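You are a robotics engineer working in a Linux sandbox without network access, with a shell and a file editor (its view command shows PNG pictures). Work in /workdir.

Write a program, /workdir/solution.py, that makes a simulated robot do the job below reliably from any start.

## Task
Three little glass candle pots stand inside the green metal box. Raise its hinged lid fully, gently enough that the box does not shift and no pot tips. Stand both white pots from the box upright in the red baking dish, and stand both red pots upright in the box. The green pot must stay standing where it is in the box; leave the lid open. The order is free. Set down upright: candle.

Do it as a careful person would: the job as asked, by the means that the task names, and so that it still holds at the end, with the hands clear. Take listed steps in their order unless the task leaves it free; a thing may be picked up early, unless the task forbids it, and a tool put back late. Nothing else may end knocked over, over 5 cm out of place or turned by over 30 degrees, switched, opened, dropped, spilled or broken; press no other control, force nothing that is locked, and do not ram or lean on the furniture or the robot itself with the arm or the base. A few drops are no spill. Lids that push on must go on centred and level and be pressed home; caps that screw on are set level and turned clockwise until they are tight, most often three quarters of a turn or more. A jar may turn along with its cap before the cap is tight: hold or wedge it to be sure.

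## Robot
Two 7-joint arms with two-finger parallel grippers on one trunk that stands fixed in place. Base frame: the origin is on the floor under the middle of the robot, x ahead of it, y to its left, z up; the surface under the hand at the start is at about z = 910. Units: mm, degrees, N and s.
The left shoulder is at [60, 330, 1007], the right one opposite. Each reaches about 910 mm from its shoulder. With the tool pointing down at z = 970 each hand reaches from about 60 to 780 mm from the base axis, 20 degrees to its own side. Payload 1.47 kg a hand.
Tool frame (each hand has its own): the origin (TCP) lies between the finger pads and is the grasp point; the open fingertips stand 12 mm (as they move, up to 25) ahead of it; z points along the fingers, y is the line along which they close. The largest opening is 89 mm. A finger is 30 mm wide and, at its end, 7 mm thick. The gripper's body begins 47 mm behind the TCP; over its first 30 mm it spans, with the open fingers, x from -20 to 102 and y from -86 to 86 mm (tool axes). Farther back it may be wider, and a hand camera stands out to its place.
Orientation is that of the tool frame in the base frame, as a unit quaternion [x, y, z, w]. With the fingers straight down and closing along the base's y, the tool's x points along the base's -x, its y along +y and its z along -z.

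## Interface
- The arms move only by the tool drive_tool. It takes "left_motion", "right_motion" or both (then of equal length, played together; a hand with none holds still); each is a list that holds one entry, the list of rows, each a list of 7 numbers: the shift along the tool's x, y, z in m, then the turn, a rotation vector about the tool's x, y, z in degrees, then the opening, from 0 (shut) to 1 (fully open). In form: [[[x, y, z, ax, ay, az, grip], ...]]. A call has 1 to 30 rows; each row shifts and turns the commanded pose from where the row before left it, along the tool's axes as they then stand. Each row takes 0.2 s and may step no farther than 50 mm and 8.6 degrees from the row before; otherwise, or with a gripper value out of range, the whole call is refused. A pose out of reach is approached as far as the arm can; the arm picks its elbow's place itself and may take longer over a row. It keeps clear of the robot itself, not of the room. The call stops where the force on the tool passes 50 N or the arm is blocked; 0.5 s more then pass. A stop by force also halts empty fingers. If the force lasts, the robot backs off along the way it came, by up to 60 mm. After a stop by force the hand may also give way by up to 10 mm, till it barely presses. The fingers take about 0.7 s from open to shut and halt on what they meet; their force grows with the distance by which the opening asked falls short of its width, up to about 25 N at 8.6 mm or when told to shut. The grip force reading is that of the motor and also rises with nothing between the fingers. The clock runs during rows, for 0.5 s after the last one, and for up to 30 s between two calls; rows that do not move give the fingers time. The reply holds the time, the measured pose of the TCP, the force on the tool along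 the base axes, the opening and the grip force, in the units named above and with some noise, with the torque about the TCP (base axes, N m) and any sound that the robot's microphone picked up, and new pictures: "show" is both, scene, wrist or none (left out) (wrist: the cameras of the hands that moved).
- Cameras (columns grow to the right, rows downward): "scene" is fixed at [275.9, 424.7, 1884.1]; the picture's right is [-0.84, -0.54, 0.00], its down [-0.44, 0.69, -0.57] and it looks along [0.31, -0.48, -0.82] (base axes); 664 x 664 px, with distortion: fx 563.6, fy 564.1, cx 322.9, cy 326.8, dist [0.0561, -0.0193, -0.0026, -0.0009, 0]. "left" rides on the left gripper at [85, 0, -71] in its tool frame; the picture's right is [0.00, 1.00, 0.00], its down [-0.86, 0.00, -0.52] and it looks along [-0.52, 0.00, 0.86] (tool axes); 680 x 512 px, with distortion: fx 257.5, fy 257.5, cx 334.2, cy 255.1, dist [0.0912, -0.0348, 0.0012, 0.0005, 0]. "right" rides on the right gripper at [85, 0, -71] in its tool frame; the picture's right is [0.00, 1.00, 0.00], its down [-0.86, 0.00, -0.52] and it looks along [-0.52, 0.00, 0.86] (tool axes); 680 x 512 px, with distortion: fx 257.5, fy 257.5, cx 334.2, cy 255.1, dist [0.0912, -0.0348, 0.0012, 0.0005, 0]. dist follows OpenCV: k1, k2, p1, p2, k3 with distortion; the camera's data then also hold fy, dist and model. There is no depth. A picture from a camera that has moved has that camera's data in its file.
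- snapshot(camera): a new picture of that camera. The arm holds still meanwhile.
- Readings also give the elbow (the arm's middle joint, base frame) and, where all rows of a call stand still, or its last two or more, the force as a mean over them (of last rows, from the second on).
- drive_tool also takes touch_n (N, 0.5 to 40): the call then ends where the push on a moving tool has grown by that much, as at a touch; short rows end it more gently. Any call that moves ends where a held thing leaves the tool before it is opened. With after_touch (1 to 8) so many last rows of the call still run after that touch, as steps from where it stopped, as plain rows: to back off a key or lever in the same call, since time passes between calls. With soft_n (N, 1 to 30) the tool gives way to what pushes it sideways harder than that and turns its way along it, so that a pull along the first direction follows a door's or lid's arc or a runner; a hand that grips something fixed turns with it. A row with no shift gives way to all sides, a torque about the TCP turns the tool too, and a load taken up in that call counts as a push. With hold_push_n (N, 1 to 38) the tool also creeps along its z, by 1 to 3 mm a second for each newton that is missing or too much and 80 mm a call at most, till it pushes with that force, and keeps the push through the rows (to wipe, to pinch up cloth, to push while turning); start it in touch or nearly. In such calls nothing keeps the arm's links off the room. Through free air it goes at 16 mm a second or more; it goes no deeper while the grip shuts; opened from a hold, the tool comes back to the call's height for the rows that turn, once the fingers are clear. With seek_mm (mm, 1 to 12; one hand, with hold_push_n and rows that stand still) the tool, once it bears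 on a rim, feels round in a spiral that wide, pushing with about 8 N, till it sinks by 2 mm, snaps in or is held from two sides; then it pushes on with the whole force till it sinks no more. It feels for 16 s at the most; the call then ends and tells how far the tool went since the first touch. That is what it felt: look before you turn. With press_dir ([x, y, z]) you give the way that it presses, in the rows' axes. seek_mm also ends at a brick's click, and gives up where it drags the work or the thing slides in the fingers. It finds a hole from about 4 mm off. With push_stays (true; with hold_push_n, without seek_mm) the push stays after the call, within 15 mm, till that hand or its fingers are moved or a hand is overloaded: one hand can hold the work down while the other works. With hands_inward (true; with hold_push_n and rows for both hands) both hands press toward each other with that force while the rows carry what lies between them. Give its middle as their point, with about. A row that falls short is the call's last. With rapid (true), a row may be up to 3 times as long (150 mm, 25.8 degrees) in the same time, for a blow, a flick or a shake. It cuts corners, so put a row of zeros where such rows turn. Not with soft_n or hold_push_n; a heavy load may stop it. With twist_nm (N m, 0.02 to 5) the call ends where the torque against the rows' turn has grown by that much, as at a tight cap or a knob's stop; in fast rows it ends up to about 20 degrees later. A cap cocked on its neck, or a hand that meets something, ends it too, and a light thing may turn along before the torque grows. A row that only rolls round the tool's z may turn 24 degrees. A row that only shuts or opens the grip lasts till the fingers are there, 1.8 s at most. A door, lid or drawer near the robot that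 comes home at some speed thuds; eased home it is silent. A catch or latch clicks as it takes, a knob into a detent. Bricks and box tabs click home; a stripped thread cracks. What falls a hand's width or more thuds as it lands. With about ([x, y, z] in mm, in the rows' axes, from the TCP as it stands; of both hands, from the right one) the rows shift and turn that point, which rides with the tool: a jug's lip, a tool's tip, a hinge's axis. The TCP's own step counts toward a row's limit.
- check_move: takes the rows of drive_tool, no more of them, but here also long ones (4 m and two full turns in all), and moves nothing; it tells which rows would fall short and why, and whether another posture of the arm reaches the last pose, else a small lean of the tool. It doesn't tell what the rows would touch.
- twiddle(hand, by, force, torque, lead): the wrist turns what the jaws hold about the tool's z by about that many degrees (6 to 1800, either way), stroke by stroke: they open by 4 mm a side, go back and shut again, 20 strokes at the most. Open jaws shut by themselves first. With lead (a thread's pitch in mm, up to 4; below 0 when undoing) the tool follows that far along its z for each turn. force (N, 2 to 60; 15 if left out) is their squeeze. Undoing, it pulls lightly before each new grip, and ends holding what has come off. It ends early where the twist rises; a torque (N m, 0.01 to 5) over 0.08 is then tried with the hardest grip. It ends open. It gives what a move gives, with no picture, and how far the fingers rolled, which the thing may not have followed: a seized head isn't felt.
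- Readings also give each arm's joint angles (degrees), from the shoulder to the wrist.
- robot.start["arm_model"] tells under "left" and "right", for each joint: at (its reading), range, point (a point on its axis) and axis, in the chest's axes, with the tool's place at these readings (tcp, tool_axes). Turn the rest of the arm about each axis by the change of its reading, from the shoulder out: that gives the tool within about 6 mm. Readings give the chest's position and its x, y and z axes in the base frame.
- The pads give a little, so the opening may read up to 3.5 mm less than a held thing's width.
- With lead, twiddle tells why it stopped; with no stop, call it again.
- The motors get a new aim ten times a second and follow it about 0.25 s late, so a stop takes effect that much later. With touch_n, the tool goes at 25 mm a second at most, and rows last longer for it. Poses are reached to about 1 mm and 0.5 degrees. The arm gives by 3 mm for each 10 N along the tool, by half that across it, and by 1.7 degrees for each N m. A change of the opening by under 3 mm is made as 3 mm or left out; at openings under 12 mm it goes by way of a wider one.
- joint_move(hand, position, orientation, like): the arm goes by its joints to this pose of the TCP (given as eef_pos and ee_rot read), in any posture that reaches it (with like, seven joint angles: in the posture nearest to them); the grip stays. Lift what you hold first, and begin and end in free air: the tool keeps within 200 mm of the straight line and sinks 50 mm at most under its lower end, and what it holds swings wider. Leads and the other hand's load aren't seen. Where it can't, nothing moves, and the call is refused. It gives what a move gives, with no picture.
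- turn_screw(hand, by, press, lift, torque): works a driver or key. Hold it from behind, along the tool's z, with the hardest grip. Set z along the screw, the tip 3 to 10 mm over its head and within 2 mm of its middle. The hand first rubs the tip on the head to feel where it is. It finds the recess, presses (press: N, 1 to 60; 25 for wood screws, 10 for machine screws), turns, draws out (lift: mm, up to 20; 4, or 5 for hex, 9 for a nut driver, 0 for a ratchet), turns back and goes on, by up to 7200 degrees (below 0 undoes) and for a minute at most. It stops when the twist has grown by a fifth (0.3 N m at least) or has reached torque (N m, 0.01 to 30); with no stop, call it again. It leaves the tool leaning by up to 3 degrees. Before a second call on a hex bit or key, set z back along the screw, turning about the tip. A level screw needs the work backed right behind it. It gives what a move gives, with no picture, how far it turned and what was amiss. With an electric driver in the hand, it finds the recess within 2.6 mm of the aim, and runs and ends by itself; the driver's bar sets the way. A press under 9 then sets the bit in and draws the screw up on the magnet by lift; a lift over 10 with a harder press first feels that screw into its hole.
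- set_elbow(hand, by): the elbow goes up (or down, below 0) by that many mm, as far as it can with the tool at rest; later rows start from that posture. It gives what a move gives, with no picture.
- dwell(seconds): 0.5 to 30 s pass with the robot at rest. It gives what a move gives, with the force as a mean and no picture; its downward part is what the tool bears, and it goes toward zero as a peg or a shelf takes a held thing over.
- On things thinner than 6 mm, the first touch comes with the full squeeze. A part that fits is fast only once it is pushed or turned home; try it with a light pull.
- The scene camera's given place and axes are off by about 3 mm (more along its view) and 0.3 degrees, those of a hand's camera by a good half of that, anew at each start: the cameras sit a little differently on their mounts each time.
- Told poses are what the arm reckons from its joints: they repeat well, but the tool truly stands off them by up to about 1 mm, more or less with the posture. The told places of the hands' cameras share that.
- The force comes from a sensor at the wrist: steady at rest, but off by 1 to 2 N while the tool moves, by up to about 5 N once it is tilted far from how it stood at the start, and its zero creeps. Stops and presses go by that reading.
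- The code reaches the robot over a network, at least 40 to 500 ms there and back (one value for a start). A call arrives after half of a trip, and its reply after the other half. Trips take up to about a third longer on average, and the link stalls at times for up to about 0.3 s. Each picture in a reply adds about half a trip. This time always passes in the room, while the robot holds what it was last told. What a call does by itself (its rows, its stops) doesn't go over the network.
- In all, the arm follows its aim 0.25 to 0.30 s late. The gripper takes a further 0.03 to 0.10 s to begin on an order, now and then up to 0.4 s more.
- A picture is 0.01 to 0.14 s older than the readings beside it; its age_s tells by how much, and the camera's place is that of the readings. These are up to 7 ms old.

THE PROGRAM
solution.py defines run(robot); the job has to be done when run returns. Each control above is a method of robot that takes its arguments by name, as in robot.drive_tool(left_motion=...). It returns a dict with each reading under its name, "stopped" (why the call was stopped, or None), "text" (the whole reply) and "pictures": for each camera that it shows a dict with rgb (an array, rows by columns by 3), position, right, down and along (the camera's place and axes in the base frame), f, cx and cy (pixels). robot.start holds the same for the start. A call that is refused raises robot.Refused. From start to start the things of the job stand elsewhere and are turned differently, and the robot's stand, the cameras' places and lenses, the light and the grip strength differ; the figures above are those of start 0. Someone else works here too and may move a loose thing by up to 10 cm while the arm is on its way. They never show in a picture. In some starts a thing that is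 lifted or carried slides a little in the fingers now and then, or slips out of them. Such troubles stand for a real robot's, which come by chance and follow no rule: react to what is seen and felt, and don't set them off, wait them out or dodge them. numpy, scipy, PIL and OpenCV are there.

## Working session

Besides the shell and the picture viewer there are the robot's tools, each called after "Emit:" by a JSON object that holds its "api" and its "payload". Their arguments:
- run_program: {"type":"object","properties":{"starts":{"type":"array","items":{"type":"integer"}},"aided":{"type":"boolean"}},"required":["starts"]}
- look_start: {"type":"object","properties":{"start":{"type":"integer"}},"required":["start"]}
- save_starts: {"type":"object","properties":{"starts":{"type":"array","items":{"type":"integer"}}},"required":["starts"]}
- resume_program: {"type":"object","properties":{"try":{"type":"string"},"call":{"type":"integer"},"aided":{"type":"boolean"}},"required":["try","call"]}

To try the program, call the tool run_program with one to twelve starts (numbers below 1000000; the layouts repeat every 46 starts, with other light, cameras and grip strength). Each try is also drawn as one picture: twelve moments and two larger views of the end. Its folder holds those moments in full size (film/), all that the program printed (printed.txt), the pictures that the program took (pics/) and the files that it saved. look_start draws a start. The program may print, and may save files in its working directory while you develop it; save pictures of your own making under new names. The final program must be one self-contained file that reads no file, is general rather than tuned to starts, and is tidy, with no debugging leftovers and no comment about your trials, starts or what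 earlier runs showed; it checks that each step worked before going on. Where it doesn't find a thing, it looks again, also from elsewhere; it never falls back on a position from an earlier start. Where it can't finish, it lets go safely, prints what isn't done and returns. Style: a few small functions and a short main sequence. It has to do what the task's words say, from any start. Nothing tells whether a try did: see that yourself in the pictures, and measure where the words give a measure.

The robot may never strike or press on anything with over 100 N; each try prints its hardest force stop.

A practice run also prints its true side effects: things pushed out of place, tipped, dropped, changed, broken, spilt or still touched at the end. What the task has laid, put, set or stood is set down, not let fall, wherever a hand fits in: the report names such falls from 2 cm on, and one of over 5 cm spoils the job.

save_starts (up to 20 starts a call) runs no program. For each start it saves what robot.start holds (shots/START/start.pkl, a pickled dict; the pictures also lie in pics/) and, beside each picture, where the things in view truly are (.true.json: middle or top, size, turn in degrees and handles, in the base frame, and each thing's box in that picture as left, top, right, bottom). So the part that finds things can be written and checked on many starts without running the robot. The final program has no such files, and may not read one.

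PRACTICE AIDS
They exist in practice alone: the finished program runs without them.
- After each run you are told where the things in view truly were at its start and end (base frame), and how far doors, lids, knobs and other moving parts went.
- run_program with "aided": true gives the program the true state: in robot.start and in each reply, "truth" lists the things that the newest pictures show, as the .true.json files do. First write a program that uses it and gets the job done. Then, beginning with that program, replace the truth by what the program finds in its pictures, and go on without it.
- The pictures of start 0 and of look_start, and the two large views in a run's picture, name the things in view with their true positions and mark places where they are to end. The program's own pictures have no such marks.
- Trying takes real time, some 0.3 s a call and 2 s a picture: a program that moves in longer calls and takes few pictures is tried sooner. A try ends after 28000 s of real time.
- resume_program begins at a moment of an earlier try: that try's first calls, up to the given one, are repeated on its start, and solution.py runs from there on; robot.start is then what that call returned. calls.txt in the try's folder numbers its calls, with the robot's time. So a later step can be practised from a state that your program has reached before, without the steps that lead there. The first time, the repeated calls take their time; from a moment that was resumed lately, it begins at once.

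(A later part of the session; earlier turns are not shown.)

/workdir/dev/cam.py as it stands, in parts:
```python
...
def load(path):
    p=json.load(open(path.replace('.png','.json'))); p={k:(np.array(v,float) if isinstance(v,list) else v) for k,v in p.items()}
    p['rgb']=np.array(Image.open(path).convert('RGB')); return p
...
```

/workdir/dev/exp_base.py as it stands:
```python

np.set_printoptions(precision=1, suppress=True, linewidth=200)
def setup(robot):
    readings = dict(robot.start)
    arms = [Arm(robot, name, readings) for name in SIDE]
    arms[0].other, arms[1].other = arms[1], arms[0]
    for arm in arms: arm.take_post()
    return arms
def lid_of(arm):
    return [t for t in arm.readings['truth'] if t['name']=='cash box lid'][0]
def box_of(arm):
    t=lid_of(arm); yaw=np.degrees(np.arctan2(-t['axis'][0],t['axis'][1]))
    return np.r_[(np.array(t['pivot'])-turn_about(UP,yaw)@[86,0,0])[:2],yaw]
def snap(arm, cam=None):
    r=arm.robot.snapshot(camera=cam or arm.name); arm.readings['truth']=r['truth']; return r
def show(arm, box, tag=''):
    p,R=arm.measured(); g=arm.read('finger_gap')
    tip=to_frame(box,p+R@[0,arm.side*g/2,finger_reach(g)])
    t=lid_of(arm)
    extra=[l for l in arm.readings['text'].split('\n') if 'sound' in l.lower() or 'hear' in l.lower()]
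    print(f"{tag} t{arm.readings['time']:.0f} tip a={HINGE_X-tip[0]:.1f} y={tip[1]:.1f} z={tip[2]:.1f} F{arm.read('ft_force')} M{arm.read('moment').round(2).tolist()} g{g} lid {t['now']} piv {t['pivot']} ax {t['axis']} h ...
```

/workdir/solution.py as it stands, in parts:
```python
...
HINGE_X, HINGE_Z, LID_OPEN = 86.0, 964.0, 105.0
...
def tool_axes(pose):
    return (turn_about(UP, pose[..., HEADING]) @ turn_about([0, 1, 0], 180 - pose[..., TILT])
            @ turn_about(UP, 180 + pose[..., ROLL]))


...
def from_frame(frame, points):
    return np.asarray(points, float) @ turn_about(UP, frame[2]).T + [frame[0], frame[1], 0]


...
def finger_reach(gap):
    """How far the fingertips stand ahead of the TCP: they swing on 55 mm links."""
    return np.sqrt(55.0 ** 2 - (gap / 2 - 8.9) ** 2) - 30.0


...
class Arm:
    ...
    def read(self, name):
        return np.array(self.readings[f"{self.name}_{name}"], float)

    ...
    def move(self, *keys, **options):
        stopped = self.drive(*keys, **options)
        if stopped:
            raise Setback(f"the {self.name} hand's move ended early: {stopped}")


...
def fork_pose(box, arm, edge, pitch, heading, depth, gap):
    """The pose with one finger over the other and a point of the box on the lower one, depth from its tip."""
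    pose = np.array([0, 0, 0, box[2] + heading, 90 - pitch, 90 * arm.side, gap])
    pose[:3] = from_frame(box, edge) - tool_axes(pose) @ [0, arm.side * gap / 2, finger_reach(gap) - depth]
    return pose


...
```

Emit:
{"api": "run_program", "payload": {"starts": [0,1,3,5,6,7,8,9,10,12,13,48], "aided": true}}

```text
start 0: the program ran to its end; ended at 34 s after 22 calls; force stops 0; side effects: cash box lid is still touched; picture: runs/011_start0/film.png
truly, at the start (base frame, mm): cash box lid middle [630.0, 0.0, 986.0], turned to -0.0 degrees (shut 0.0, open 105.0); dish top [509.0, -330.0, 915.0], turned -171.0 degrees; votive candle middle [861.0, 195.0, 937.0], turned 151.0 degrees; votive candle middle [725.0, 281.0, 937.0], turned 115.0 degrees; baking dish middle [509.0, -330.0, 939.0], turned -171.0 degrees
truly, at the end (base frame, mm): cash box lid middle [632.0, 0.0, 992.0], turned to 3.4 degrees (shut 0.0, open 105.0); dish top [509.0, -330.0, 915.0], turned -171.0 degrees; votive candle middle [861.0, 195.0, 937.0], turned 151.0 degrees; votive candle middle [725.0, 281.0, 937.0], turned 115.0 degrees; cash box middle [633.0, 0.0, 936.0], turned -90.0 degrees; pull-out bread board middle [584.0, 160.0, 777.0], slid to 0.0 (shut 0.0, open 300.0); baking dish middle [509.0, -330.0, 939.0], turned -171.0 degrees; utensil drawer middle [540.0, 125.0, 674.0], slid to 0.0 (shut 0.0, open 390.0); pepper shaker middle [822.0, -270.0, 948.0], turned 0.0 degrees
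truly, parts that move: cash box lid turns from 0 (shut) to 105 (open) degrees: -0 at the start, -0 to 3.4 on the way, 3.4 at the end; pull-out bread board slides from 0 (shut) to 300 (open) mm: 0 at the start, 0 to 0 on the way, 0 at the end; utensil drawer slides from 0 (shut) to 390 (open) mm: 0 at the start, 0 to 0 on the way, 0 at the end
[632.   0.  -0.] left
 t19 tip a=168.6 y=25.8 z=958.4 F[-1.7  0.1 -0.5] M[-0.01, 0.05, 0.04] g80.4 lid -0.0 piv [718.0, 0.0, 964.0] ax [0.0, 1.0, 0.0] h [[545.0, 0.0, 970.0]] 
1.5@-0.0/970 1.6@-0.0/970 1.7@-0.0/970 3.5@0.1/971 5.1@0.4/972 5.4@0.5/972 3.3@1.3/975 2.3@1.9/976 2.2@2.2/977 2.2@2.5/978 2.2@2.7/979 1.9@3.3/980 2.1@3.4/981
 t34 tip a=167.7 y=26.5 z=971.6 F[-0.1 -0.1 -2.6] M[0.02, -0.06, 0.01] g80.4 lid 3.4 piv [719.0, 0.0, 964.0] ax [0.0, 1.0, 0.0] h [[546.0, 1.0, 981.0]]

start 1: the program ran to its end; ended at 38 s after 22 calls; force stops 0; side effects: cash box lid is still touched; picture: runs/011_start1/film.png
truly, at the start (base frame, mm): cash box lid middle [648.0, -123.0, 986.0], turned to -0.0 degrees (shut 0.0, open 105.0); dish top [589.0, -375.0, 915.0], turned -7.0 degrees; votive candle middle [889.0, 230.0, 937.0], turned 26.0 degrees; votive candle middle [549.0, 292.0, 937.0], turned 12.0 degrees
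truly, at the end (base frame, mm): cash box lid middle [649.0, -123.0, 991.0], turned to 3.0 degrees (shut 0.0, open 105.0); dish top [589.0, -375.0, 915.0], turned -7.0 degrees; votive candle middle [650.0, -198.0, 941.0], turned 0.0 degrees; votive candle middle [889.0, 230.0, 937.0], turned 26.0 degrees; votive candle middle [549.0, 292.0, 937.0], turned 12.0 degrees; cash box middle [650.0, -123.0, 936.0], turned -90.0 degrees; baking dish middle [589.0, -375.0, 939.0], turned -7.0 degrees; pull-out bread board middle [634.0, 110.0, 777.0], slid to 0.0 (shut 0.0, open 300.0); pepper shaker middle [840.0, -393.0, 948.0], turned 0.0 degrees; utensil drawer middle [590.0, 75.0, 674.0], slid to 0.0 (shut 0.0, open 390.0)
truly, parts that move: cash box lid turns from 0 (shut) to 105 (open) degrees: -0 at the start, -0 to 3 on the way, 3 at the end; pull-out bread board slides from 0 (shut) to 300 (open) mm: 0 at the start, 0 to 0 on the way, 0 at the end; utensil drawer slides from 0 (shut) to 390 (open) mm: 0 at the start, 0 to 0 on the way, 0 at the end
[ 650. -123.   -0.] right
 t20 tip a=168.7 y=-27.3 z=957.0 F[-0.4 -0.1 -0.2] M[0.02, -0.03, 0.03] g80.0 lid -0.0 piv [736.0, -123.0, 964.0] ax [0.0, 1.0, 0.0] h [[563.0, -123.0, 970.0]] 
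0.2@-0.0/970 0.3@-0.0/970 0.3@-0.0/970 2.0@-0.0/970 5.6@0.2/971 6.4@0.3/971 5.4@0.6/972 3.6@1.3/974 2.5@1.8/976 2.8@1.9/976 2.5@2.3/978 2.4@2.6/978 2.3@3.0/979
 t38 tip a=169.0 y=-27.4 z=970.7 F[-0.2  0.  -2.5] M[0.02, -0.02, 0.03] g80.0 lid 3.0 piv [736.0, -123.0, 964.0] ax [0.0, 1.0, 0.0] h [[564.0, -123.0, 979.0]]

start 3: the program ran to its end; ended at 40 s after 22 calls; force stops 0; side effects: cash box lid is still touched; picture: runs/011_start3/film.png
truly, at the start (base frame, mm): cash box lid middle [548.0, -14.0, 986.0], turned to -0.0 degrees (shut 0.0, open 105.0); dish top [500.0, -284.0, 915.0], turned 0.0 degrees; votive candle middle [768.0, 331.0, 937.0], turned -178.0 degrees; votive candle middle [425.0, 192.0, 937.0], turned 4.0 degrees; baking dish middle [500.0, -284.0, 939.0], turned 0.0 degrees; cash box middle [550.0, -14.0, 936.0], turned -90.0 degrees
truly, at the end (base frame, mm): cash box lid middle [551.0, -14.0, 989.0], turned to 0.2 degrees (shut 0.0, open 105.0); dish top [500.0, -284.0, 915.0], turned 0.0 degrees; votive candle middle [768.0, 331.0, 937.0], turned -178.0 degrees; votive candle middle [425.0, 192.0, 937.0], turned 4.0 degrees; cash box middle [551.0, -14.0, 939.0], turned -90.0 degrees; baking dish middle [500.0, -284.0, 939.0], turned 0.0 degrees; pull-out bread board middle [534.0, 210.0, 777.0], slid to 0.0 (shut 0.0, open 300.0); utensil drawer middle [490.0, 175.0, 674.0], slid to 0.0 (shut 0.0, open 390.0); pepper shaker middle [740.0, -284.0, 948.0], turned 0.0 degrees
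truly, parts that move: cash box lid turns from 0 (shut) to 105 (open) degrees: -0 at the start, -0 to 0.2 on the way, 0.2 at the end; pull-out bread board slides from 0 (shut) to 300 (open) mm: 0 at the start, 0 to 0 on the way, 0 at the end; utensil drawer slides from 0 (shut) to 390 (open) mm: 0 at the start, 0 to 0 on the way, 0 at the end
[550. -14.  -0.] left
 t21 tip a=168.5 y=25.4 z=956.8 F[-1.  -0.7 -0.3] M[-0.02, 0.02, 0.01] g80.1 lid -0.0 piv [636.0, -14.0, 964.0] ax [0.0, 1.0, 0.0] h [[463.0, -14.0, 970.0]] 
0.6@-0.0/970 0.2@-0.0/970 0.3@-0.0/970 1.2@-0.0/970 1.4@-0.0/970 2.1@-0.0/970 5.6@0.1/971 6.8@0.2/972 6.6@0.2/973 6.4@0.2/974 6.2@0.2/975 6.1@0.2/975 6.4@0.2/976
 t40 tip a=168.8 y=26.6 z=969.3 F[-1.8  1.3 -6.7] M[0.13, -0.1, -0.02] g80.9 lid 0.2 piv [638.0, -14.0, 964.0] ax [0.0, 1.0, 0.0] h [[465.0, -14.0, 976.0]]

start 5: the program ran to its end; ended at 37 s after 22 calls; force stops 0; side effects: cash box lid is still touched; picture: runs/011_start5/film.png
truly, at the start (base frame, mm): cash box lid middle [548.0, -133.0, 986.0], turned to -0.0 degrees (shut 0.0, open 105.0); dish top [506.0, -363.0, 915.0], turned 2.0 degrees; votive candle middle [751.0, 289.0, 937.0], turned 45.0 degrees; votive candle middle [373.0, 181.0, 937.0], turned -119.0 degrees; baking dish middle [506.0, -363.0, 939.0], turned 2.0 degrees; cash box middle [550.0, -133.0, 936.0], turned -90.0 degrees
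truly, at the end (base frame, mm): cash box lid middle [550.0, -133.0, 989.0], turned to 0.1 degrees (shut 0.0, open 105.0); dish top [506.0, -363.0, 915.0], turned 2.0 degrees; votive candle middle [751.0, 289.0, 937.0], turned 45.0 degrees; votive candle middle [373.0, 181.0, 937.0], turned -119.0 degrees; cash box middle [551.0, -133.0, 939.0], turned -90.0 degrees; baking dish middle [506.0, -363.0, 939.0], turned 2.0 degrees; pepper shaker middle [740.0, -403.0, 948.0], turned 0.0 degrees; kettle lid middle [657.0, 615.0, 1061.0], turned -160.0 degrees; stove kettle middle [670.0, 620.0, 1038.0], turned -160.0 degrees
truly, parts that move: cash box lid turns from 0 (shut) to 105 (open) degrees: -0 at the start, -0 to 0.1 on the way, 0.1 at the end; pull-out bread board slides from 0 (shut) to 300 (open) mm: 0 at the start, 0 to 0 on the way, 0 at the end; utensil drawer slides from 0 (shut) to 390 (open) mm: 0 at the start, 0 to 0 on the way, 0 at the end
[ 550. -133.   -0.] right
 t20 tip a=169.3 y=-26.1 z=957.2 F[ 0.8 -0.4  0.2] M[0.04, 0.1, 0.06] g79.9 lid -0.0 piv [636.0, -133.0, 964.0] ax [0.0, 1.0, 0.0] h [[463.0, -133.0, 970.0]] 
0.6@-0.0/970 0.2@-0.0/970 0.4@-0.0/970 0.3@-0.0/970 2.9@0.0/971 6.1@0.1/971 6.7@0.1/972 6.8@0.1/972 7.0@0.1/973 7.0@0.1/974 6.6@0.1/975 6.8@0.1/975 6.9@0.1/976
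 t37 tip a=169.7 y=-26.4 z=969.6 F[ 0.   0.7 -6.7] M[-0.01, 0.0, 0.0] g80.7 lid 0.1 piv [638.0, -133.0, 964.0] ax [0.0, 1.0, 0.0] h [[465.0, -133.0, 976.0]]

start 6: the program ran to its end; ended at 35 s after 22 calls; force stops 0; side effects: cash box lid is still touched; picture: runs/011_start6/film.png
truly, at the start (base frame, mm): cash box lid middle [611.0, -50.0, 986.0], turned to -0.0 degrees (shut 0.0, open 105.0); dish top [576.0, -386.0, 915.0], turned -168.0 degrees; votive candle middle [719.0, 325.0, 937.0], turned 59.0 degrees; votive candle middle [624.0, 327.0, 937.0], turned 96.0 degrees; cash box middle [613.0, -50.0, 936.0], turned -90.0 degrees
truly, at the end (base frame, mm): cash box lid middle [614.0, -50.0, 989.0], turned to 0.2 degrees (shut 0.0, open 105.0); dish top [576.0, -386.0, 915.0], turned -168.0 degrees; votive candle middle [719.0, 325.0, 937.0], turned 59.0 degrees; votive candle middle [624.0, 327.0, 937.0], turned 96.0 degrees; cash box middle [614.0, -50.0, 939.0], turned -90.0 degrees; baking dish middle [576.0, -386.0, 939.0], turned -168.0 degrees; pepper shaker middle [803.0, -320.0, 948.0], turned 0.0 degrees; kettle lid middle [657.0, 615.0, 1061.0], turned -160.0 degrees; stove kettle middle [670.0, 620.0, 1038.0], turned -160.0 degrees
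truly, parts that move: cash box lid turns from 0 (shut) to 105 (open) degrees: -0 at the start, -0 to 0.2 on the way, 0.2 at the end; pull-out bread board slides from 0 (shut) to 300 (open) mm: 0 at the start, 0 to 0 on the way, 0 at the end; utensil drawer slides from 0 (shut) to 390 (open) mm: 0 at the start, 0 to 0 on the way, 0 at the end
[613. -50.  -0.] right
 t19 tip a=169.0 y=-25.9 z=958.0 F[-0.5 -0.1  0.5] M[-0.01, 0.03, 0.04] g80.1 lid -0.0 piv [699.0, -50.0, 964.0] ax [0.0, 1.0, 0.0] h [[526.0, -50.0, 970.0]] 
0.3@-0.0/970 0.4@-0.0/970 0.4@-0.0/970 2.5@0.0/970 3.9@0.0/971 6.7@0.1/971 6.8@0.2/972 6.7@0.2/973 6.9@0.2/974 6.8@0.2/975 6.3@0.1/975 6.9@0.2/976 6.8@0.2/977
 t35 tip a=169.0 y=-26.3 z=969.9 F[-1.4  0.3 -6.3] M[-0.11, -0.06, 0.03] g80.5 lid 0.2 piv [701.0, -50.0, 964.0] ax [0.0, 1.0, 0.0] h [[528.0, -50.0, 977.0]]

start 7: the program ran to its end; ended at 36 s after 22 calls; force stops 0; side effects: cash box lid is still touched; picture: runs/011_start7/film.png
truly, at the start (base frame, mm): cash box lid middle [583.0, 50.0, 986.0], turned to -0.0 degrees (shut 0.0, open 105.0); dish top [407.0, -212.0, 915.0], turned 175.0 degrees; votive candle middle [747.0, 438.0, 937.0], turned -131.0 degrees; votive candle middle [391.0, 222.0, 937.0], turned -116.0 degrees; baking dish middle [407.0, -212.0, 939.0], turned 175.0 degrees; cash box middle [585.0, 50.0, 936.0], turned -90.0 degrees
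truly, at the end (base frame, mm): cash box lid middle [585.0, 50.0, 989.0], turned to 0.1 degrees (shut 0.0, open 105.0); dish top [407.0, -212.0, 915.0], turned 175.0 degrees; votive candle middle [747.0, 438.0, 937.0], turned -131.0 degrees; votive candle middle [391.0, 222.0, 937.0], turned -116.0 degrees; cash box middle [586.0, 50.0, 939.0], turned -90.0 degrees; pull-out bread board middle [534.0, 210.0, 777.0], slid to 0.0 (shut 0.0, open 300.0); baking dish middle [407.0, -212.0, 939.0], turned 175.0 degrees; utensil drawer middle [490.0, 175.0, 674.0], slid to 0.0 (shut 0.0, open 390.0); pepper shaker middle [775.0, -220.0, 948.0], turned 0.0 degrees
truly, parts that move: cash box lid turns from 0 (shut) to 105 (open) degrees: -0 at the start, -0 to 0.1 on the way, 0.1 at the end; pull-out bread board slides from 0 (shut) to 300 (open) mm: 0 at the start, 0 to 0 on the way, 0 at the end; utensil drawer slides from 0 (shut) to 390 (open) mm: 0 at the start, 0 to 0 on the way, 0 at the end
[585.  50.  -0.] left
 t19 tip a=168.7 y=27.7 z=956.3 F[-0.2 -1.   0.3] M[0.1, 0.07, 0.12] g80.0 lid -0.0 piv [671.0, 50.0, 964.0] ax [0.0, 1.0, 0.0] h [[498.0, 50.0, 970.0]] 
0.6@-0.0/970 0.5@-0.0/970 0.7@-0.0/970 0.5@-0.0/970 2.1@-0.0/970 3.8@0.0/971 6.8@0.1/971 6.7@0.1/972 6.9@0.1/973 7.0@0.1/974 6.7@0.1/974 6.8@0.1/975 6.8@0.1/976
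 t36 tip a=169.6 y=27.6 z=968.9 F[-1.  -1.3 -6.5] M[0.17, 0.0, 0.14] g80.8 lid 0.1 piv [673.0, 50.0, 964.0] ax [0.0, 1.0, 0.0] h [[500.0, 50.0, 976.0]]

start 8: the program ran to its end; ended at 42 s after 22 calls; force stops 0; side effects: cash box lid is still touched; picture: runs/011_start8/film.png
truly, at the start (base frame, mm): cash box lid middle [583.0, -50.0, 986.0], turned to -0.0 degrees (shut 0.0, open 105.0); dish top [573.0, -390.0, 915.0], turned 173.0 degrees; votive candle middle [693.0, 286.0, 937.0], turned -141.0 degrees; votive candle middle [690.0, 183.0, 937.0], turned 25.0 degrees
truly, at the end (base frame, mm): cash box lid middle [586.0, -50.0, 989.0], turned to 0.1 degrees (shut 0.0, open 105.0); dish top [573.0, -390.0, 915.0], turned 173.0 degrees; votive candle middle [693.0, 286.0, 937.0], turned -141.0 degrees; votive candle middle [690.0, 183.0, 937.0], turned 25.0 degrees; cash box middle [586.0, -50.0, 939.0], turned -90.0 degrees; pull-out bread board middle [634.0, 110.0, 777.0], slid to 0.0 (shut 0.0, open 300.0); baking dish middle [573.0, -390.0, 939.0], turned 173.0 degrees; pepper shaker middle [775.0, -320.0, 948.0], turned 0.0 degrees; utensil drawer middle [590.0, 75.0, 674.0], slid to 0.0 (shut 0.0, open 390.0)
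truly, parts that move: cash box lid turns from 0 (shut) to 105 (open) degrees: -0 at the start, -0 to 0.1 on the way, 0.1 at the end; pull-out bread board slides from 0 (shut) to 300 (open) mm: 0 at the start, 0 to 0 on the way, 0 at the end; utensil drawer slides from 0 (shut) to 390 (open) mm: 0 at the start, 0 to 0 on the way, 0 at the end
[585. -50.  -0.] right
 t22 tip a=168.5 y=-26.9 z=956.0 F[0.  0.1 0.3] M[0.01, 0.06, 0.01] g79.9 lid -0.0 piv [671.0, -50.0, 964.0] ax [0.0, 1.0, 0.0] h [[498.0, -50.0, 970.0]] 
1.7@-0.0/970 1.0@-0.0/970 1.7@-0.0/970 0.9@-0.0/970 2.0@-0.0/970 3.8@0.0/971 6.8@0.1/972 6.8@0.1/973 6.7@0.1/973 6.7@0.1/974 6.7@0.1/975 6.7@0.1/976 6.5@0.1/976
 t41 tip a=168.9 y=-27.2 z=968.7 F[-0.8 -1.5 -6.2] M[-0.05, 0.02, 0.02] g80.9 lid 0.1 piv [673.0, -50.0, 964.0] ax [0.0, 1.0, 0.0] h [[500.0, -50.0, 976.0]]

start 9: the program ran to its end; ended at 38 s after 22 calls; force stops 0; side effects: cash box lid is still touched; picture: runs/011_start9/film.png
truly, at the start (base frame, mm): cash box lid middle [598.0, -62.0, 986.0], turned to -0.0 degrees (shut 0.0, open 105.0); dish top [550.0, -332.0, 915.0], turned 0.0 degrees; votive candle middle [711.0, 230.0, 937.0], turned 81.0 degrees; votive candle middle [476.0, 280.0, 937.0], turned -173.0 degrees; cash box middle [600.0, -62.0, 936.0], turned -90.0 degrees; baking dish middle [550.0, -332.0, 939.0], turned 0.0 degrees
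truly, at the end (base frame, mm): cash box lid middle [600.0, -62.0, 989.0], turned to 0.2 degrees (shut 0.0, open 105.0); dish top [550.0, -332.0, 915.0], turned 0.0 degrees; votive candle middle [711.0, 230.0, 937.0], turned 81.0 degrees; votive candle middle [476.0, 280.0, 937.0], turned -173.0 degrees; cash box middle [601.0, -62.0, 939.0], turned -90.0 degrees; baking dish middle [550.0, -332.0, 939.0], turned 0.0 degrees; pull-out bread board middle [584.0, 160.0, 777.0], slid to 0.0 (shut 0.0, open 300.0); pepper shaker middle [790.0, -332.0, 948.0], turned 0.0 degrees; utensil drawer middle [540.0, 125.0, 674.0], slid to 0.0 (shut 0.0, open 390.0)
truly, parts that move: cash box lid turns from 0 (shut) to 105 (open) degrees: -0 at the start, -0 to 0.2 on the way, 0.2 at the end; pull-out bread board slides from 0 (shut) to 300 (open) mm: 0 at the start, 0 to 0 on the way, 0 at the end; utensil drawer slides from 0 (shut) to 390 (open) mm: 0 at the start, 0 to 0 on the way, 0 at the end
[600. -62.  -0.] right
 t20 tip a=170.9 y=-27.1 z=956.6 F[-0.3 -0.1 -0.2] M[0.0, -0.04, 0.0] g80.1 lid -0.0 piv [686.0, -62.0, 964.0] ax [0.0, 1.0, 0.0] h [[513.0, -62.0, 970.0]] 
-0.0@-0.0/970 -0.0@-0.0/970 0.1@-0.0/970 0.1@-0.0/970 2.4@0.0/970 4.0@0.1/971 6.8@0.2/971 6.9@0.2/972 6.7@0.2/973 6.2@0.2/973 6.6@0.2/974 6.7@0.2/975 6.7@0.2/976
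 t38 tip a=170.3 y=-26.6 z=968.7 F[-0.9  0.2 -6.9] M[0.03, -0.11, 0.01] g80.3 lid 0.2 piv [688.0, -62.0, 964.0] ax [0.0, 1.0, 0.0] h [[515.0, -62.0, 976.0]]

start 10: the program ran to its end; ended at 37 s after 22 calls; force stops 0; side effects: cash box lid is still touched; picture: runs/011_start10/film.png
truly, at the start (base frame, mm): cash box lid middle [544.0, 0.0, 986.0], turned to -0.0 degrees (shut 0.0, open 105.0); dish top [530.0, -285.0, 915.0], turned -176.0 degrees; votive candle middle [460.0, 339.0, 937.0], turned 148.0 degrees; votive candle middle [625.0, 378.0, 937.0], turned 106.0 degrees; cash box middle [546.0, 0.0, 936.0], turned -90.0 degrees; baking dish middle [530.0, -285.0, 939.0], turned -176.0 degrees
truly, at the end (base frame, mm): cash box lid middle [547.0, 0.0, 989.0], turned to 0.1 degrees (shut 0.0, open 105.0); dish top [530.0, -285.0, 915.0], turned -176.0 degrees; votive candle middle [460.0, 339.0, 937.0], turned 148.0 degrees; votive candle middle [625.0, 378.0, 937.0], turned 106.0 degrees; cash box middle [547.0, 0.0, 939.0], turned -90.0 degrees; baking dish middle [530.0, -285.0, 939.0], turned -176.0 degrees; pepper shaker middle [736.0, -270.0, 948.0], turned 0.0 degrees
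truly, parts that move: cash box lid turns from 0 (shut) to 105 (open) degrees: -0 at the start, -0 to 0.1 on the way, 0.1 at the end; pull-out bread board slides from 0 (shut) to 300 (open) mm: 0 at the start, 0 to 0 on the way, 0 at the end; utensil drawer slides from 0 (shut) to 390 (open) mm: 0 at the start, 0 to 0 on the way, 0 at the end
[546.   0.  -0.] left
 t20 tip a=169.5 y=26.7 z=957.9 F[-0.9 -1.7  0. ] M[0.16, -0.13, 0.23] g79.9 lid -0.0 piv [632.0, 0.0, 964.0] ax [0.0, 1.0, 0.0] h [[459.0, 0.0, 970.0]] 
0.1@-0.0/970 -0.1@-0.0/970 -0.1@-0.0/970 1.7@-0.0/970 3.5@0.0/971 6.6@0.1/971 6.9@0.1/972 6.8@0.1/972 6.8@0.1/973 6.8@0.1/974 6.8@0.1/975 6.8@0.1/976 6.8@0.1/977
 t36 tip a=170.2 y=27.4 z=970.5 F[-1.5 -2.2 -6.8] M[0.24, -0.2, 0.23] g80.4 lid 0.1 piv [634.0, 0.0, 964.0] ax [0.0, 1.0, 0.0] h [[461.0, 0.0, 977.0]]

start 12: the program ran to its end; ended at 35 s after 22 calls; force stops 0; side effects: cash box lid is still touched; picture: runs/011_start12/film.png
truly, at the start (base frame, mm): cash box lid middle [598.0, -46.0, 986.0], turned to -0.0 degrees (shut 0.0, open 105.0); dish top [550.0, -316.0, 915.0], turned 0.0 degrees; votive candle middle [801.0, 125.0, 937.0], turned -127.0 degrees; votive candle middle [439.0, 384.0, 937.0], turned -104.0 degrees; cash box middle [600.0, -46.0, 936.0], turned -90.0 degrees
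truly, at the end (base frame, mm): cash box lid middle [601.0, -46.0, 990.0], turned to 0.1 degrees (shut 0.0, open 105.0); dish top [550.0, -316.0, 915.0], turned 0.0 degrees; votive candle middle [801.0, 125.0, 937.0], turned -127.0 degrees; votive candle middle [439.0, 384.0, 937.0], turned -104.0 degrees; cash box middle [601.0, -46.0, 940.0], turned -90.0 degrees; baking dish middle [550.0, -316.0, 939.0], turned 0.0 degrees; pepper shaker middle [790.0, -316.0, 948.0], turned 0.0 degrees
truly, parts that move: cash box lid turns from 0 (shut) to 105 (open) degrees: -0 at the start, -0 to 0.1 on the way, 0.1 at the end; pull-out bread board slides from 0 (shut) to 300 (open) mm: 0 at the start, 0 to 0 on the way, 0 at the end; utensil drawer slides from 0 (shut) to 390 (open) mm: 0 at the start, 0 to 0 on the way, 0 at the end
[600. -46.  -0.] right
 t19 tip a=168.8 y=-28.1 z=957.4 F[-4.6 -1.   0.9] M[-0.03, 0.01, 0.05] g80.3 lid -0.0 piv [686.0, -46.0, 964.0] ax [0.0, 1.0, 0.0] h [[513.0, -46.0, 970.0]] 
2.4@-0.0/970 2.8@-0.0/970 2.5@-0.0/970 2.9@-0.0/970 4.0@-0.0/971 7.1@0.1/971 7.2@0.1/973 7.7@0.1/973 7.4@0.1/974 7.7@0.1/975 7.6@0.1/976 7.7@0.1/977 7.5@0.1/978
 t35 tip a=168.5 y=-28.2 z=970.1 F[-2.3  0.2 -6.6] M[-0.06, -0.17, 0.04] g80.6 lid 0.1 piv [688.0, -46.0, 964.0] ax [0.0, 1.0, 0.0] h [[516.0, -46.0, 978.0]]

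start 13: the program ran to its end; ended at 35 s after 22 calls; force stops 0; side effects: cash box lid is still touched; picture: runs/011_start13/film.png
truly, at the start (base frame, mm): cash box lid middle [598.0, 18.0, 986.0], turned to -0.0 degrees (shut 0.0, open 105.0); dish top [555.0, -353.0, 915.0], turned 0.0 degrees; votive candle middle [656.0, 310.0, 937.0], turned -125.0 degrees; votive candle middle [386.0, 294.0, 937.0], turned 6.0 degrees; cash box middle [600.0, 18.0, 936.0], turned -90.0 degrees
truly, at the end (base frame, mm): cash box lid middle [600.0, 18.0, 989.0], turned to 0.2 degrees (shut 0.0, open 105.0); dish top [555.0, -353.0, 915.0], turned 0.0 degrees; votive candle middle [656.0, 310.0, 937.0], turned -125.0 degrees; votive candle middle [386.0, 294.0, 937.0], turned 6.0 degrees; cash box middle [601.0, 18.0, 939.0], turned -90.0 degrees; pull-out bread board middle [584.0, 110.0, 777.0], slid to 0.0 (shut 0.0, open 300.0); baking dish middle [555.0, -353.0, 939.0], turned 0.0 degrees; utensil drawer middle [540.0, 75.0, 674.0], slid to 0.0 (shut 0.0, open 390.0); pepper shaker middle [790.0, -252.0, 948.0], turned 0.0 degrees
truly, parts that move: cash box lid turns from 0 (shut) to 105 (open) degrees: -0 at the start, -0 to 0.2 on the way, 0.2 at the end; pull-out bread board slides from 0 (shut) to 300 (open) mm: 0 at the start, 0 to 0 on the way, 0 at the end; utensil drawer slides from 0 (shut) to 390 (open) mm: 0 at the start, 0 to 0 on the way, 0 at the end
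[600.  18.  -0.] left
 t19 tip a=170.0 y=26.6 z=956.9 F[ 0.5  0.  -0.2] M[-0.01, 0.0, 0.04] g80.0 lid -0.0 piv [686.0, 18.0, 964.0] ax [0.0, 1.0, 0.0] h [[513.0, 18.0, 970.0]] 
0.1@-0.0/970 0.1@-0.0/970 0.1@-0.0/970 0.4@-0.0/970 2.6@0.0/971 5.6@0.1/971 6.8@0.2/971 7.1@0.2/972 7.0@0.2/973 6.9@0.2/974 6.9@0.2/975 6.7@0.2/975 6.6@0.2/976
 t35 tip a=169.9 y=27.4 z=969.5 F[ 0.2 -0.4 -6.8] M[0.07, -0.05, 0.03] g80.3 lid 0.2 piv [688.0, 18.0, 964.0] ax [0.0, 1.0, 0.0] h [[515.0, 18.0, 976.0]]

start 48: the program ran to its end; ended at 37 s after 22 calls; force stops 0; side effects: cash box lid is still touched; picture: runs/011_start48/film.png
truly, at the start (base frame, mm): cash box lid middle [602.0, 0.0, 986.0], turned to -0.0 degrees (shut 0.0, open 105.0); dish top [542.0, -316.0, 915.0], turned 157.0 degrees; votive candle middle [787.0, 146.0, 937.0], turned -14.0 degrees; votive candle middle [588.0, 374.0, 937.0], turned -13.0 degrees; cash box middle [604.0, 0.0, 936.0], turned -90.0 degrees
truly, at the end (base frame, mm): cash box lid middle [605.0, 0.0, 989.0], turned to 0.2 degrees (shut 0.0, open 105.0); dish top [542.0, -316.0, 915.0], turned 157.0 degrees; votive candle middle [787.0, 146.0, 937.0], turned -14.0 degrees; votive candle middle [588.0, 374.0, 937.0], turned -13.0 degrees; cash box middle [605.0, 0.0, 939.0], turned -90.0 degrees; pull-out bread board middle [634.0, 160.0, 777.0], slid to 0.0 (shut 0.0, open 300.0); baking dish middle [542.0, -316.0, 939.0], turned 157.0 degrees; utensil drawer middle [590.0, 125.0, 674.0], slid to 0.0 (shut 0.0, open 390.0); pepper shaker middle [794.0, -270.0, 948.0], turned 0.0 degrees
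truly, parts that move: cash box lid turns from 0 (shut) to 105 (open) degrees: -0 at the start, -0 to 0.2 on the way, 0.2 at the end; pull-out bread board slides from 0 (shut) to 300 (open) mm: 0 at the start, 0 to 0 on the way, 0 at the end; utensil drawer slides from 0 (shut) to 390 (open) mm: 0 at the start, 0 to 0 on the way, 0 at the end
[604.   0.  -0.] left
 t20 tip a=170.0 y=25.4 z=958.8 F[0.4 1.3 0.6] M[-0.12, 0.14, -0.16] g80.0 lid -0.0 piv [690.0, 0.0, 964.0] ax [0.0, 1.0, 0.0] h [[517.0, 0.0, 970.0]] 
-0.1@-0.0/970 -0.2@-0.0/970 -0.2@-0.0/970 2.4@0.0/971 5.6@0.1/971 6.7@0.2/971 6.8@0.2/972 6.6@0.2/973 6.7@0.2/974 6.8@0.2/974 6.8@0.2/976 6.8@0.2/976 6.7@0.2/977
 t37 tip a=170.3 y=25.7 z=970.6 F[ 0.1  2.  -6.1] M[-0.02, 0.1, -0.19] g80.3 lid 0.2 piv [692.0, 0.0, 964.0] ax [0.0, 1.0, 0.0] h [[519.0, 0.0, 977.0]]
```

```bash
cd /workdir && python - <<'EOF'
import json
for t in json.load(open('/workdir/shots/2/pics/000_scene.true.json'))['things']: print(t)
EOF
ls runs/005_start0/pics runs/006_start0/pics runs/007_start0/pics runs/008_start0/pics runs/004_start0/pics | grep png | tr '\n' ' '; cat dev/mont.py; cat dev/e3.py dev/e4.py | head -80
```

```text
{'name': 'cash box lid', 'centre': [602.0, 0.0, 986.0], 'handles': [[517.0, 0.0, 970.0]], 'moves': 'turns', 'axis': [0.0, 1.0, 0.0], 'pivot': [690.0, 0.0, 964.0], 'now': -0.0, 'shut_open': [0.0, 105.0], 'box': [322, 259, 459, 376]}
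{'name': 'dish', 'top': [542.0, -316.0, 915.0], 'size': [224.0, 144.0], 'yaw': 157.0}
{'name': 'votive candle', 'centre': [787.0, 146.0, 937.0], 'size': [50.0, 50.0, 55.0], 'yaw': -14.0, 'tilt': 0, 'foot_top_z': [910.0, 965.0], 'box': [434, 244, 460, 279]}
{'name': 'votive candle', 'centre': [588.0, 374.0, 937.0], 'size': [50.0, 50.0, 55.0], 'yaw': -13.0, 'tilt': 0, 'foot_top_z': [910.0, 965.0], 'box': [309, 201, 331, 233]}
{'name': 'baking dish', 'centre': [542.0, -316.0, 939.0], 'size': [300.0, 170.0, 58.0], 'yaw': 157.0, 'tilt': 0, 'foot_top_z': [910.0, 968.0], 'box': [311, 417, 537, 552]}
{'name': 'cash box', 'centre': [604.0, 0.0, 936.0], 'size': [250.0, 168.0, 53.0], 'yaw': -90.0, 'tilt': 0, 'foot_top_z': [910.0, 963.0], 'box': [322, 286, 458, 394]}
000_left.png 000_right.png 000_scene.png 001_left.png 002_left.png 004_left.png 004_scene.png 005_left.png 006_right.png 007_left.png 009_right.png 011_right.png 000_left.png 000_right.png 000_scene.png 002_left.png 005_left.png 007_left.png 010_left.png 016_left.png 018_left.png 022_left.png 026_left.png 031_left.png 032_scene.png 000_left.png 000_right.png 000_scene.png 002_right.png 005_left.png 006_left.png 007_left.png 012_right.png 014_right.png 017_right.png 019_right.png 000_left.png 000_right.png 000_scene.png 002_right.png 005_left.png 008_right.png 011_right.png 014_right.png 016_right.png 000_left.png 000_right.png 000_scene.png 006_left.png 007_right.png 011_right.png 013_right.png import sys
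from PIL import Image
def mont(files,out,cols=2,scale=1.0,crop=None):
    ims=[Image.open(f).convert('RGB') for f in files]
    if crop: ims=[i.crop(crop) for i in ims]
    ims=[i.resize((int(i.width*scale),int(i.height*scale)),Image.LANCZOS) for i in ims]
    w=max(i.width for i in ims);h=max(i.height for i in ims)
    M=Image.new('RGB',(w*cols,h*((len(ims)+cols-1)//cols)))
    for k,i in enumerate(ims): M.paste(i,((k%cols)*w,(k//cols)*h))
    M.save(out)
if __name__=='__main__':
    mont(sys.argv[4:],sys.argv[1],int(sys.argv[2]),float(sys.argv[3]))
def run(robot):
    x = X(robot)
    x.go('right',[([400,-300,1250],orient(0,10,90))])
    x.go('right',[([450,-330,1250],orient(0,20,180))],show='wrist')
    x.go('left',[([400,250,1250],orient(0,10,-90))])
    x.go('left',[([450,250,1250],orient(0,20,-180))],show='wrist')
    x.go('left',[([450,60,1100],orient(-90,0,-180))])
    x.go('right',[([450,-180,1080],orient(30,30,180)),([450,-180,1080],orient(55,75,180))],show='wrist')
    x.go('left',[([480,60,1100],orient(60,0,-180))],still=2)
    x.snap('right')
    x.go('left',[],grip=0.65,still=5)
    x.snap('right')
    x.go('left',[([480,60,1100],orient(-30,0,-180))],still=2)
    x.snap('right')

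def run(robot):
    rd=dict(robot.start); arms=[Arm(robot,h,rd) for h in SIDE]; L,R=arms; L.other,R.other=R,L
    import pickle
    for a in arms:
        a.take_post(); print(a.joints,a.post_joints().round(1),a.read('eef_pos'),rd['time'])
    for a in arms: robot.snapshot(camera=a.name)
    L.move(np.array([520,150,1080,0,0,0,62.]),rest=2)
    R.move(np.array([520,-200,1100,80,50,0,WIDE]),np.array([520,-190,1130,90,105,0,WIDE])*[1,1,1,.9,1,1,1],rest=2)
    print(R.joints,L.read('eef_pos'),L.read('finger_gap'))
    robot.snapshot(camera='right')
    L.move(np.array([520,150,1080,-90,0,0,62.]),rest=2)
    robot.snapshot(camera='right')
```

```bash
cd /workdir && python - <<'EOF'
from PIL import Image
import glob
fs=sorted(glob.glob('runs/009_start2/pics/0[13]*_left.png'))[:4]
print(fs)
ims=[Image.open(f) for f in fs[:2]]
W=Image.new('RGB',(1360*1,512*1))
for i,im in enumerate(ims): W.paste(im,(680*i,0))
W.save('/tmp/a.png')
EOF
```

```text
['runs/009_start2/pics/011_left.png', 'runs/009_start2/pics/015_left.png', 'runs/009_start2/pics/030_left.png', 'runs/009_start2/pics/034_left.png']
```

View /tmp/a.png

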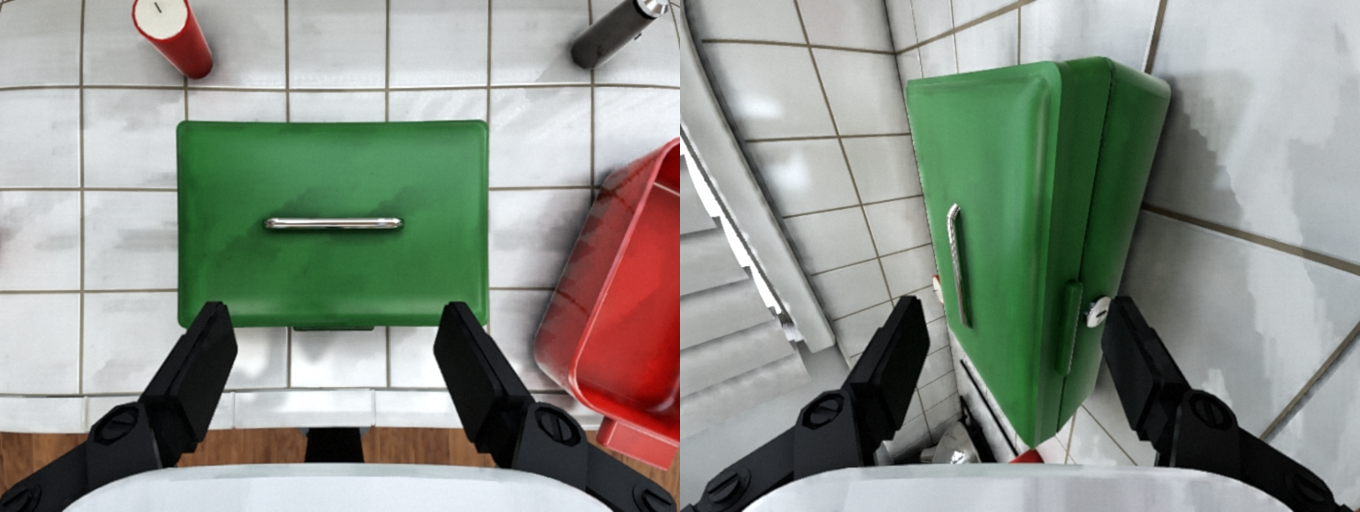

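```bash
cd /workdir && cat > dev/e7.py <<'EOF'
def run(robot):
    arms=setup(robot); arm=arms[0]; snap(arm); box=box_of(arm); print(box)
    def at(a,z,side,pitch=35,gap=80): return fork_pose(box,arm,np.array([HINGE_X-a,side,z]),pitch,0,0,gap)
    arm.move(at(260,1080,0),step=25,rest=3); snap(arm)
    # front: lock, wall low, wall high
    for side,z in ((0,948),(27,932),(27,945),(27,958)):
        box=box_of(arm)
        arm.move(at(215,max(z,958),side,pitch=45,gap=60),at(180,z,side,pitch=45,gap=60),step=10,rest=3); show(arm,box,'free')
        F0=arm.read('ft_force')
        for a in np.arange(176,155,-1.5):
            arm.move(at(a,z,side,pitch=45,gap=60),rest=2)
            if (arm.read('ft_force')-F0)[0]<-1.5: break
        show(arm,box,'touch')
        if z==958:
            for k in range(4):
                a-=1.5; arm.move(at(a,z,side,pitch=45,gap=60),rest=2); show(arm,box,'push')
        arm.move(at(185,z,side,pitch=45,gap=60),step=5)
    # friction on the counter with the fingertips, hand straight down
    arm.move(at(215,1050,27,pitch=45,gap=60),step=15)
    p=np.array([480,220,1050,0,0,0,20.]); arm.move(p,step=25)
    p[2]=910+finger_reach(20)+4; arm.move(p,step=15,rest=3); F0=arm.read('ft_force')
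    for k in range(10):
        p[2]-=1; arm.move(p,rest=2); F=arm.read('ft_force')-F0
        if F[2]>12: break
    print('press',arm.read('eef_pos'),F)
    for k in range(8):
        p[0]-=1.5; arm.move(p,rest=2); print('drag',arm.read('eef_pos'),arm.read('ft_force')-F0)
    p[0]-=20; arm.move(p,step=2); print('drag',arm.read('eef_pos'),arm.read('ft_force')-F0)
EOF
cat src/[123]*.py dev/exp_base.py dev/e7.py > solution.py
```

```text
(no output)
```

Emit:
{"api": "run_program", "payload": {"starts": [2], "aided": true}}

```text
start 2: the program crashed; ended at 35 s after 19 calls; force stops 0; side effects: cash box lid is still touched; picture: runs/012_start2/film.png
truly, at the start (base frame, mm): cash box lid middle [602.0, 0.0, 986.0], turned to -0.0 degrees (shut 0.0, open 105.0); dish top [542.0, -316.0, 915.0], turned 157.0 degrees; votive candle middle [787.0, 146.0, 937.0], turned -14.0 degrees; votive candle middle [588.0, 374.0, 937.0], turned -13.0 degrees; baking dish middle [542.0, -316.0, 939.0], turned 157.0 degrees; cash box middle [604.0, 0.0, 936.0], turned -90.0 degrees
truly, at the end (base frame, mm): cash box lid middle [602.0, 0.0, 986.0], turned to -0.0 degrees (shut 0.0, open 105.0); dish top [542.0, -316.0, 915.0], turned 157.0 degrees; votive candle middle [787.0, 146.0, 937.0], turned -14.0 degrees; votive candle middle [588.0, 374.0, 937.0], turned -13.0 degrees; cash box middle [605.0, 0.0, 936.0], turned -90.0 degrees; pull-out bread board middle [634.0, 160.0, 777.0], slid to 0.0 (shut 0.0, open 300.0); baking dish middle [542.0, -316.0, 939.0], turned 157.0 degrees; utensil drawer middle [590.0, 125.0, 674.0], slid to 0.0 (shut 0.0, open 390.0); pepper shaker middle [794.0, -270.0, 948.0], turned 0.0 degrees
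truly, parts that move: cash box lid turns from 0 (shut) to 105 (open) degrees: -0 at the start, -0 to -0 on the way, -0 at the end; pull-out bread board slides from 0 (shut) to 300 (open) mm: 0 at the start, 0 to 0 on the way, 0 at the end; utensil drawer slides from 0 (shut) to 390 (open) mm: 0 at the start, 0 to 0 on the way, 0 at the end
[604.   0.  -0.]
free t20 tip a=182.3 y=-0.7 z=948.4 F[ 0.3 -0.7  0.2] M[0.07, 0.05, 0.08] g61.1 lid -0.0 piv [690.0, 0.0, 964.0] ax [0.0, 1.0, 0.0] h [[517.0, 0.0, 970.0]] 
touch t30 tip a=167.3 y=-0.9 z=948.4 F[-1.8  0.3  0.3] M[0.12, 0.15, 0.11] g61.4 lid -0.0 piv [690.0, 0.0, 964.0] ax [0.0, 1.0, 0.0] h [[517.0, 0.0, 970.0]] 
Traceback (most recent call last):
  File "solution.py", line 496, in run
    arm.move(at(215,max(z,958),side,pitch=45,gap=60),at(180,z,side,pitch=45,gap=60),step=10,rest=3); show(arm,box,'free')
    ~~~~~~~~^^^^^^^^^^^^^^^^^^^^^^^^^^^^^^^^^^^^^^^^^^^^^^^^^^^^^^^^^^^^^^^^^^^^^^^^^^^^^^^^^^^^^^^
  File "solution.py", line 237, in move
    raise Setback(f"the {self.name} hand's move ended early: {stopped}")
<run_path>.Setback: the left hand's move ended early: fell short
```

```bash
cd /workdir && tail -4 runs/012_start2/calls.txt | cut -c1-600
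```

```text
16 29.3 s drive_tool
17 30.5 s drive_tool
18 32.1 s drive_tool
19 35.2 s drive_tool
```

View /workdir/runs/012_start2/film.png

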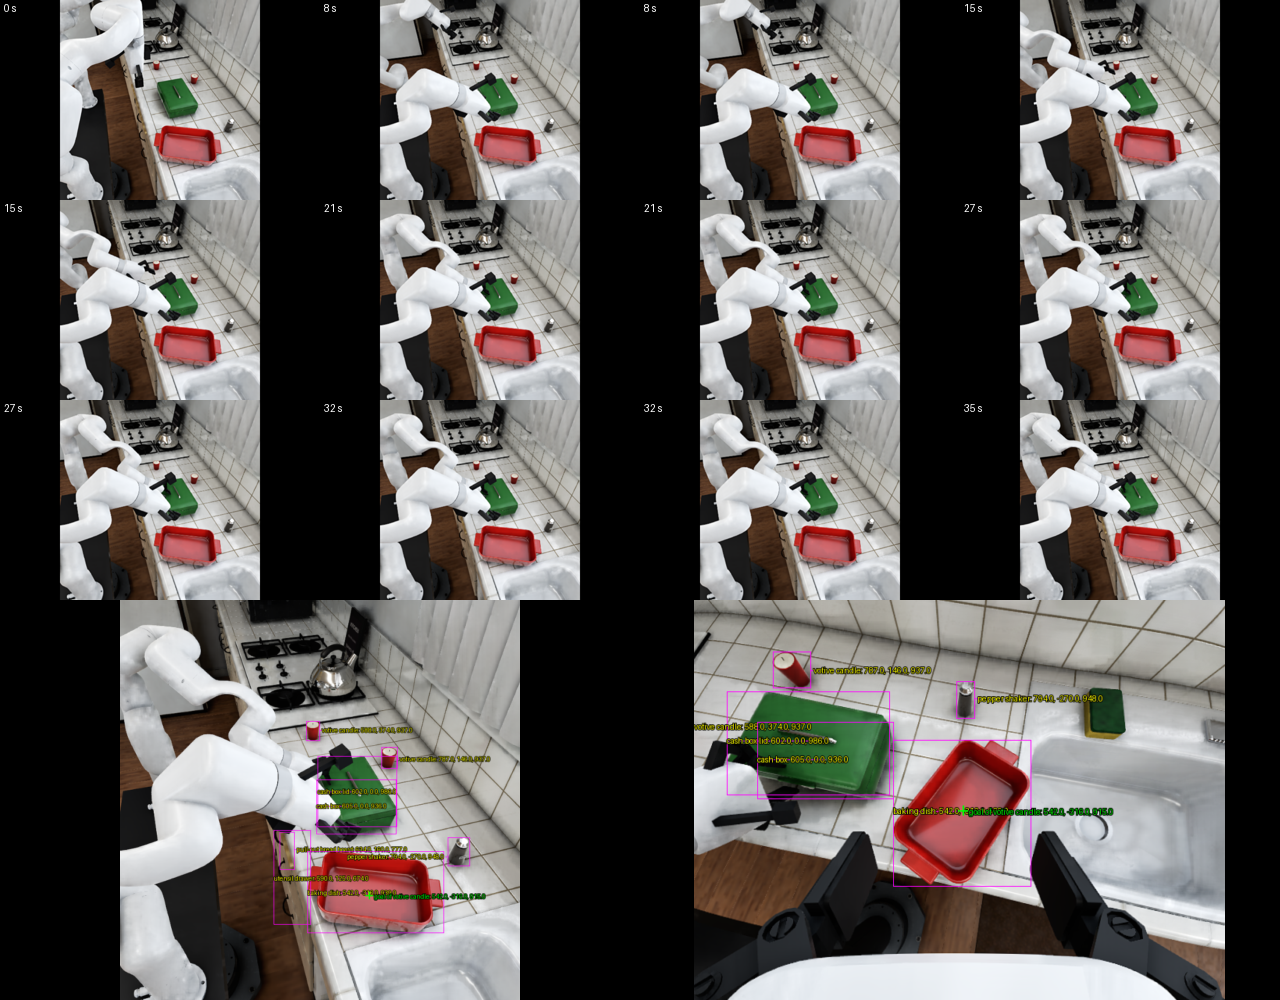

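```bash
cd /workdir && cat > dev/e7.py <<'EOF'
def run(robot):
    arms=setup(robot); arm=arms[0]; snap(arm); box=box_of(arm); print(box)
    def info(tag):
        t=lid_of(arm); print(tag, arm.read('eef_pos'), 'F',arm.read('ft_force')-F0, 'g',arm.read('finger_gap'),arm.read('gripper_force'), t['pivot'], t['axis'], t['handles'])
    # friction on the lid with the fingertips, hand straight down
    p=np.array([box[0]-40,box[1],1100,0,0,0,20.]); arm.move(p,step=25,rest=2); snap(arm)
    p[2]=992+finger_reach(20)+5; arm.move(p,step=15,rest=3); F0=arm.read('ft_force')
    for load in (3,25):
        for k in range(20):
            p[2]-=0.7 if load<5 else 1.5; arm.move(p,rest=2); F=arm.read('ft_force')-F0
            if F[2]>load: break
        info('press')
        for k in range(6):
            p[0]+=1.5*(-1 if load<5 else 1); arm.move(p,rest=2); info('drag')
    p[2]+=60; arm.move(p,step=10,rest=2); snap(arm); box=box_of(arm)
    # corner pinch
    def corner(depth,z,gap,tilt=55,ref=40):
        pose=np.array([0,0,0,box[2]-45,tilt,0,gap])
        pose[:3]=from_frame(box,[-84+depth/2**.5,125-depth/2**.5,z])-tool_axes(pose)@[15,0,finger_reach(ref)]
        return pose
    arm.move(corner(-30,1050,60),corner(-20,955,60),corner(20,955,60),step=15,rest=3); F0=arm.read('ft_force'); snap(arm); info('open')
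    for g in (50,46,42,38,34,30):
        arm.move(corner(20,955,g),rest=4); info(f'close {g}')
    for z in np.arange(954,944,-1.5):
        arm.move(corner(20,z,30),rest=2); info('down')
    snap(arm)
EOF
cat src/[123]*.py dev/exp_base.py dev/e7.py > solution.py
```

```text
(no output)
```

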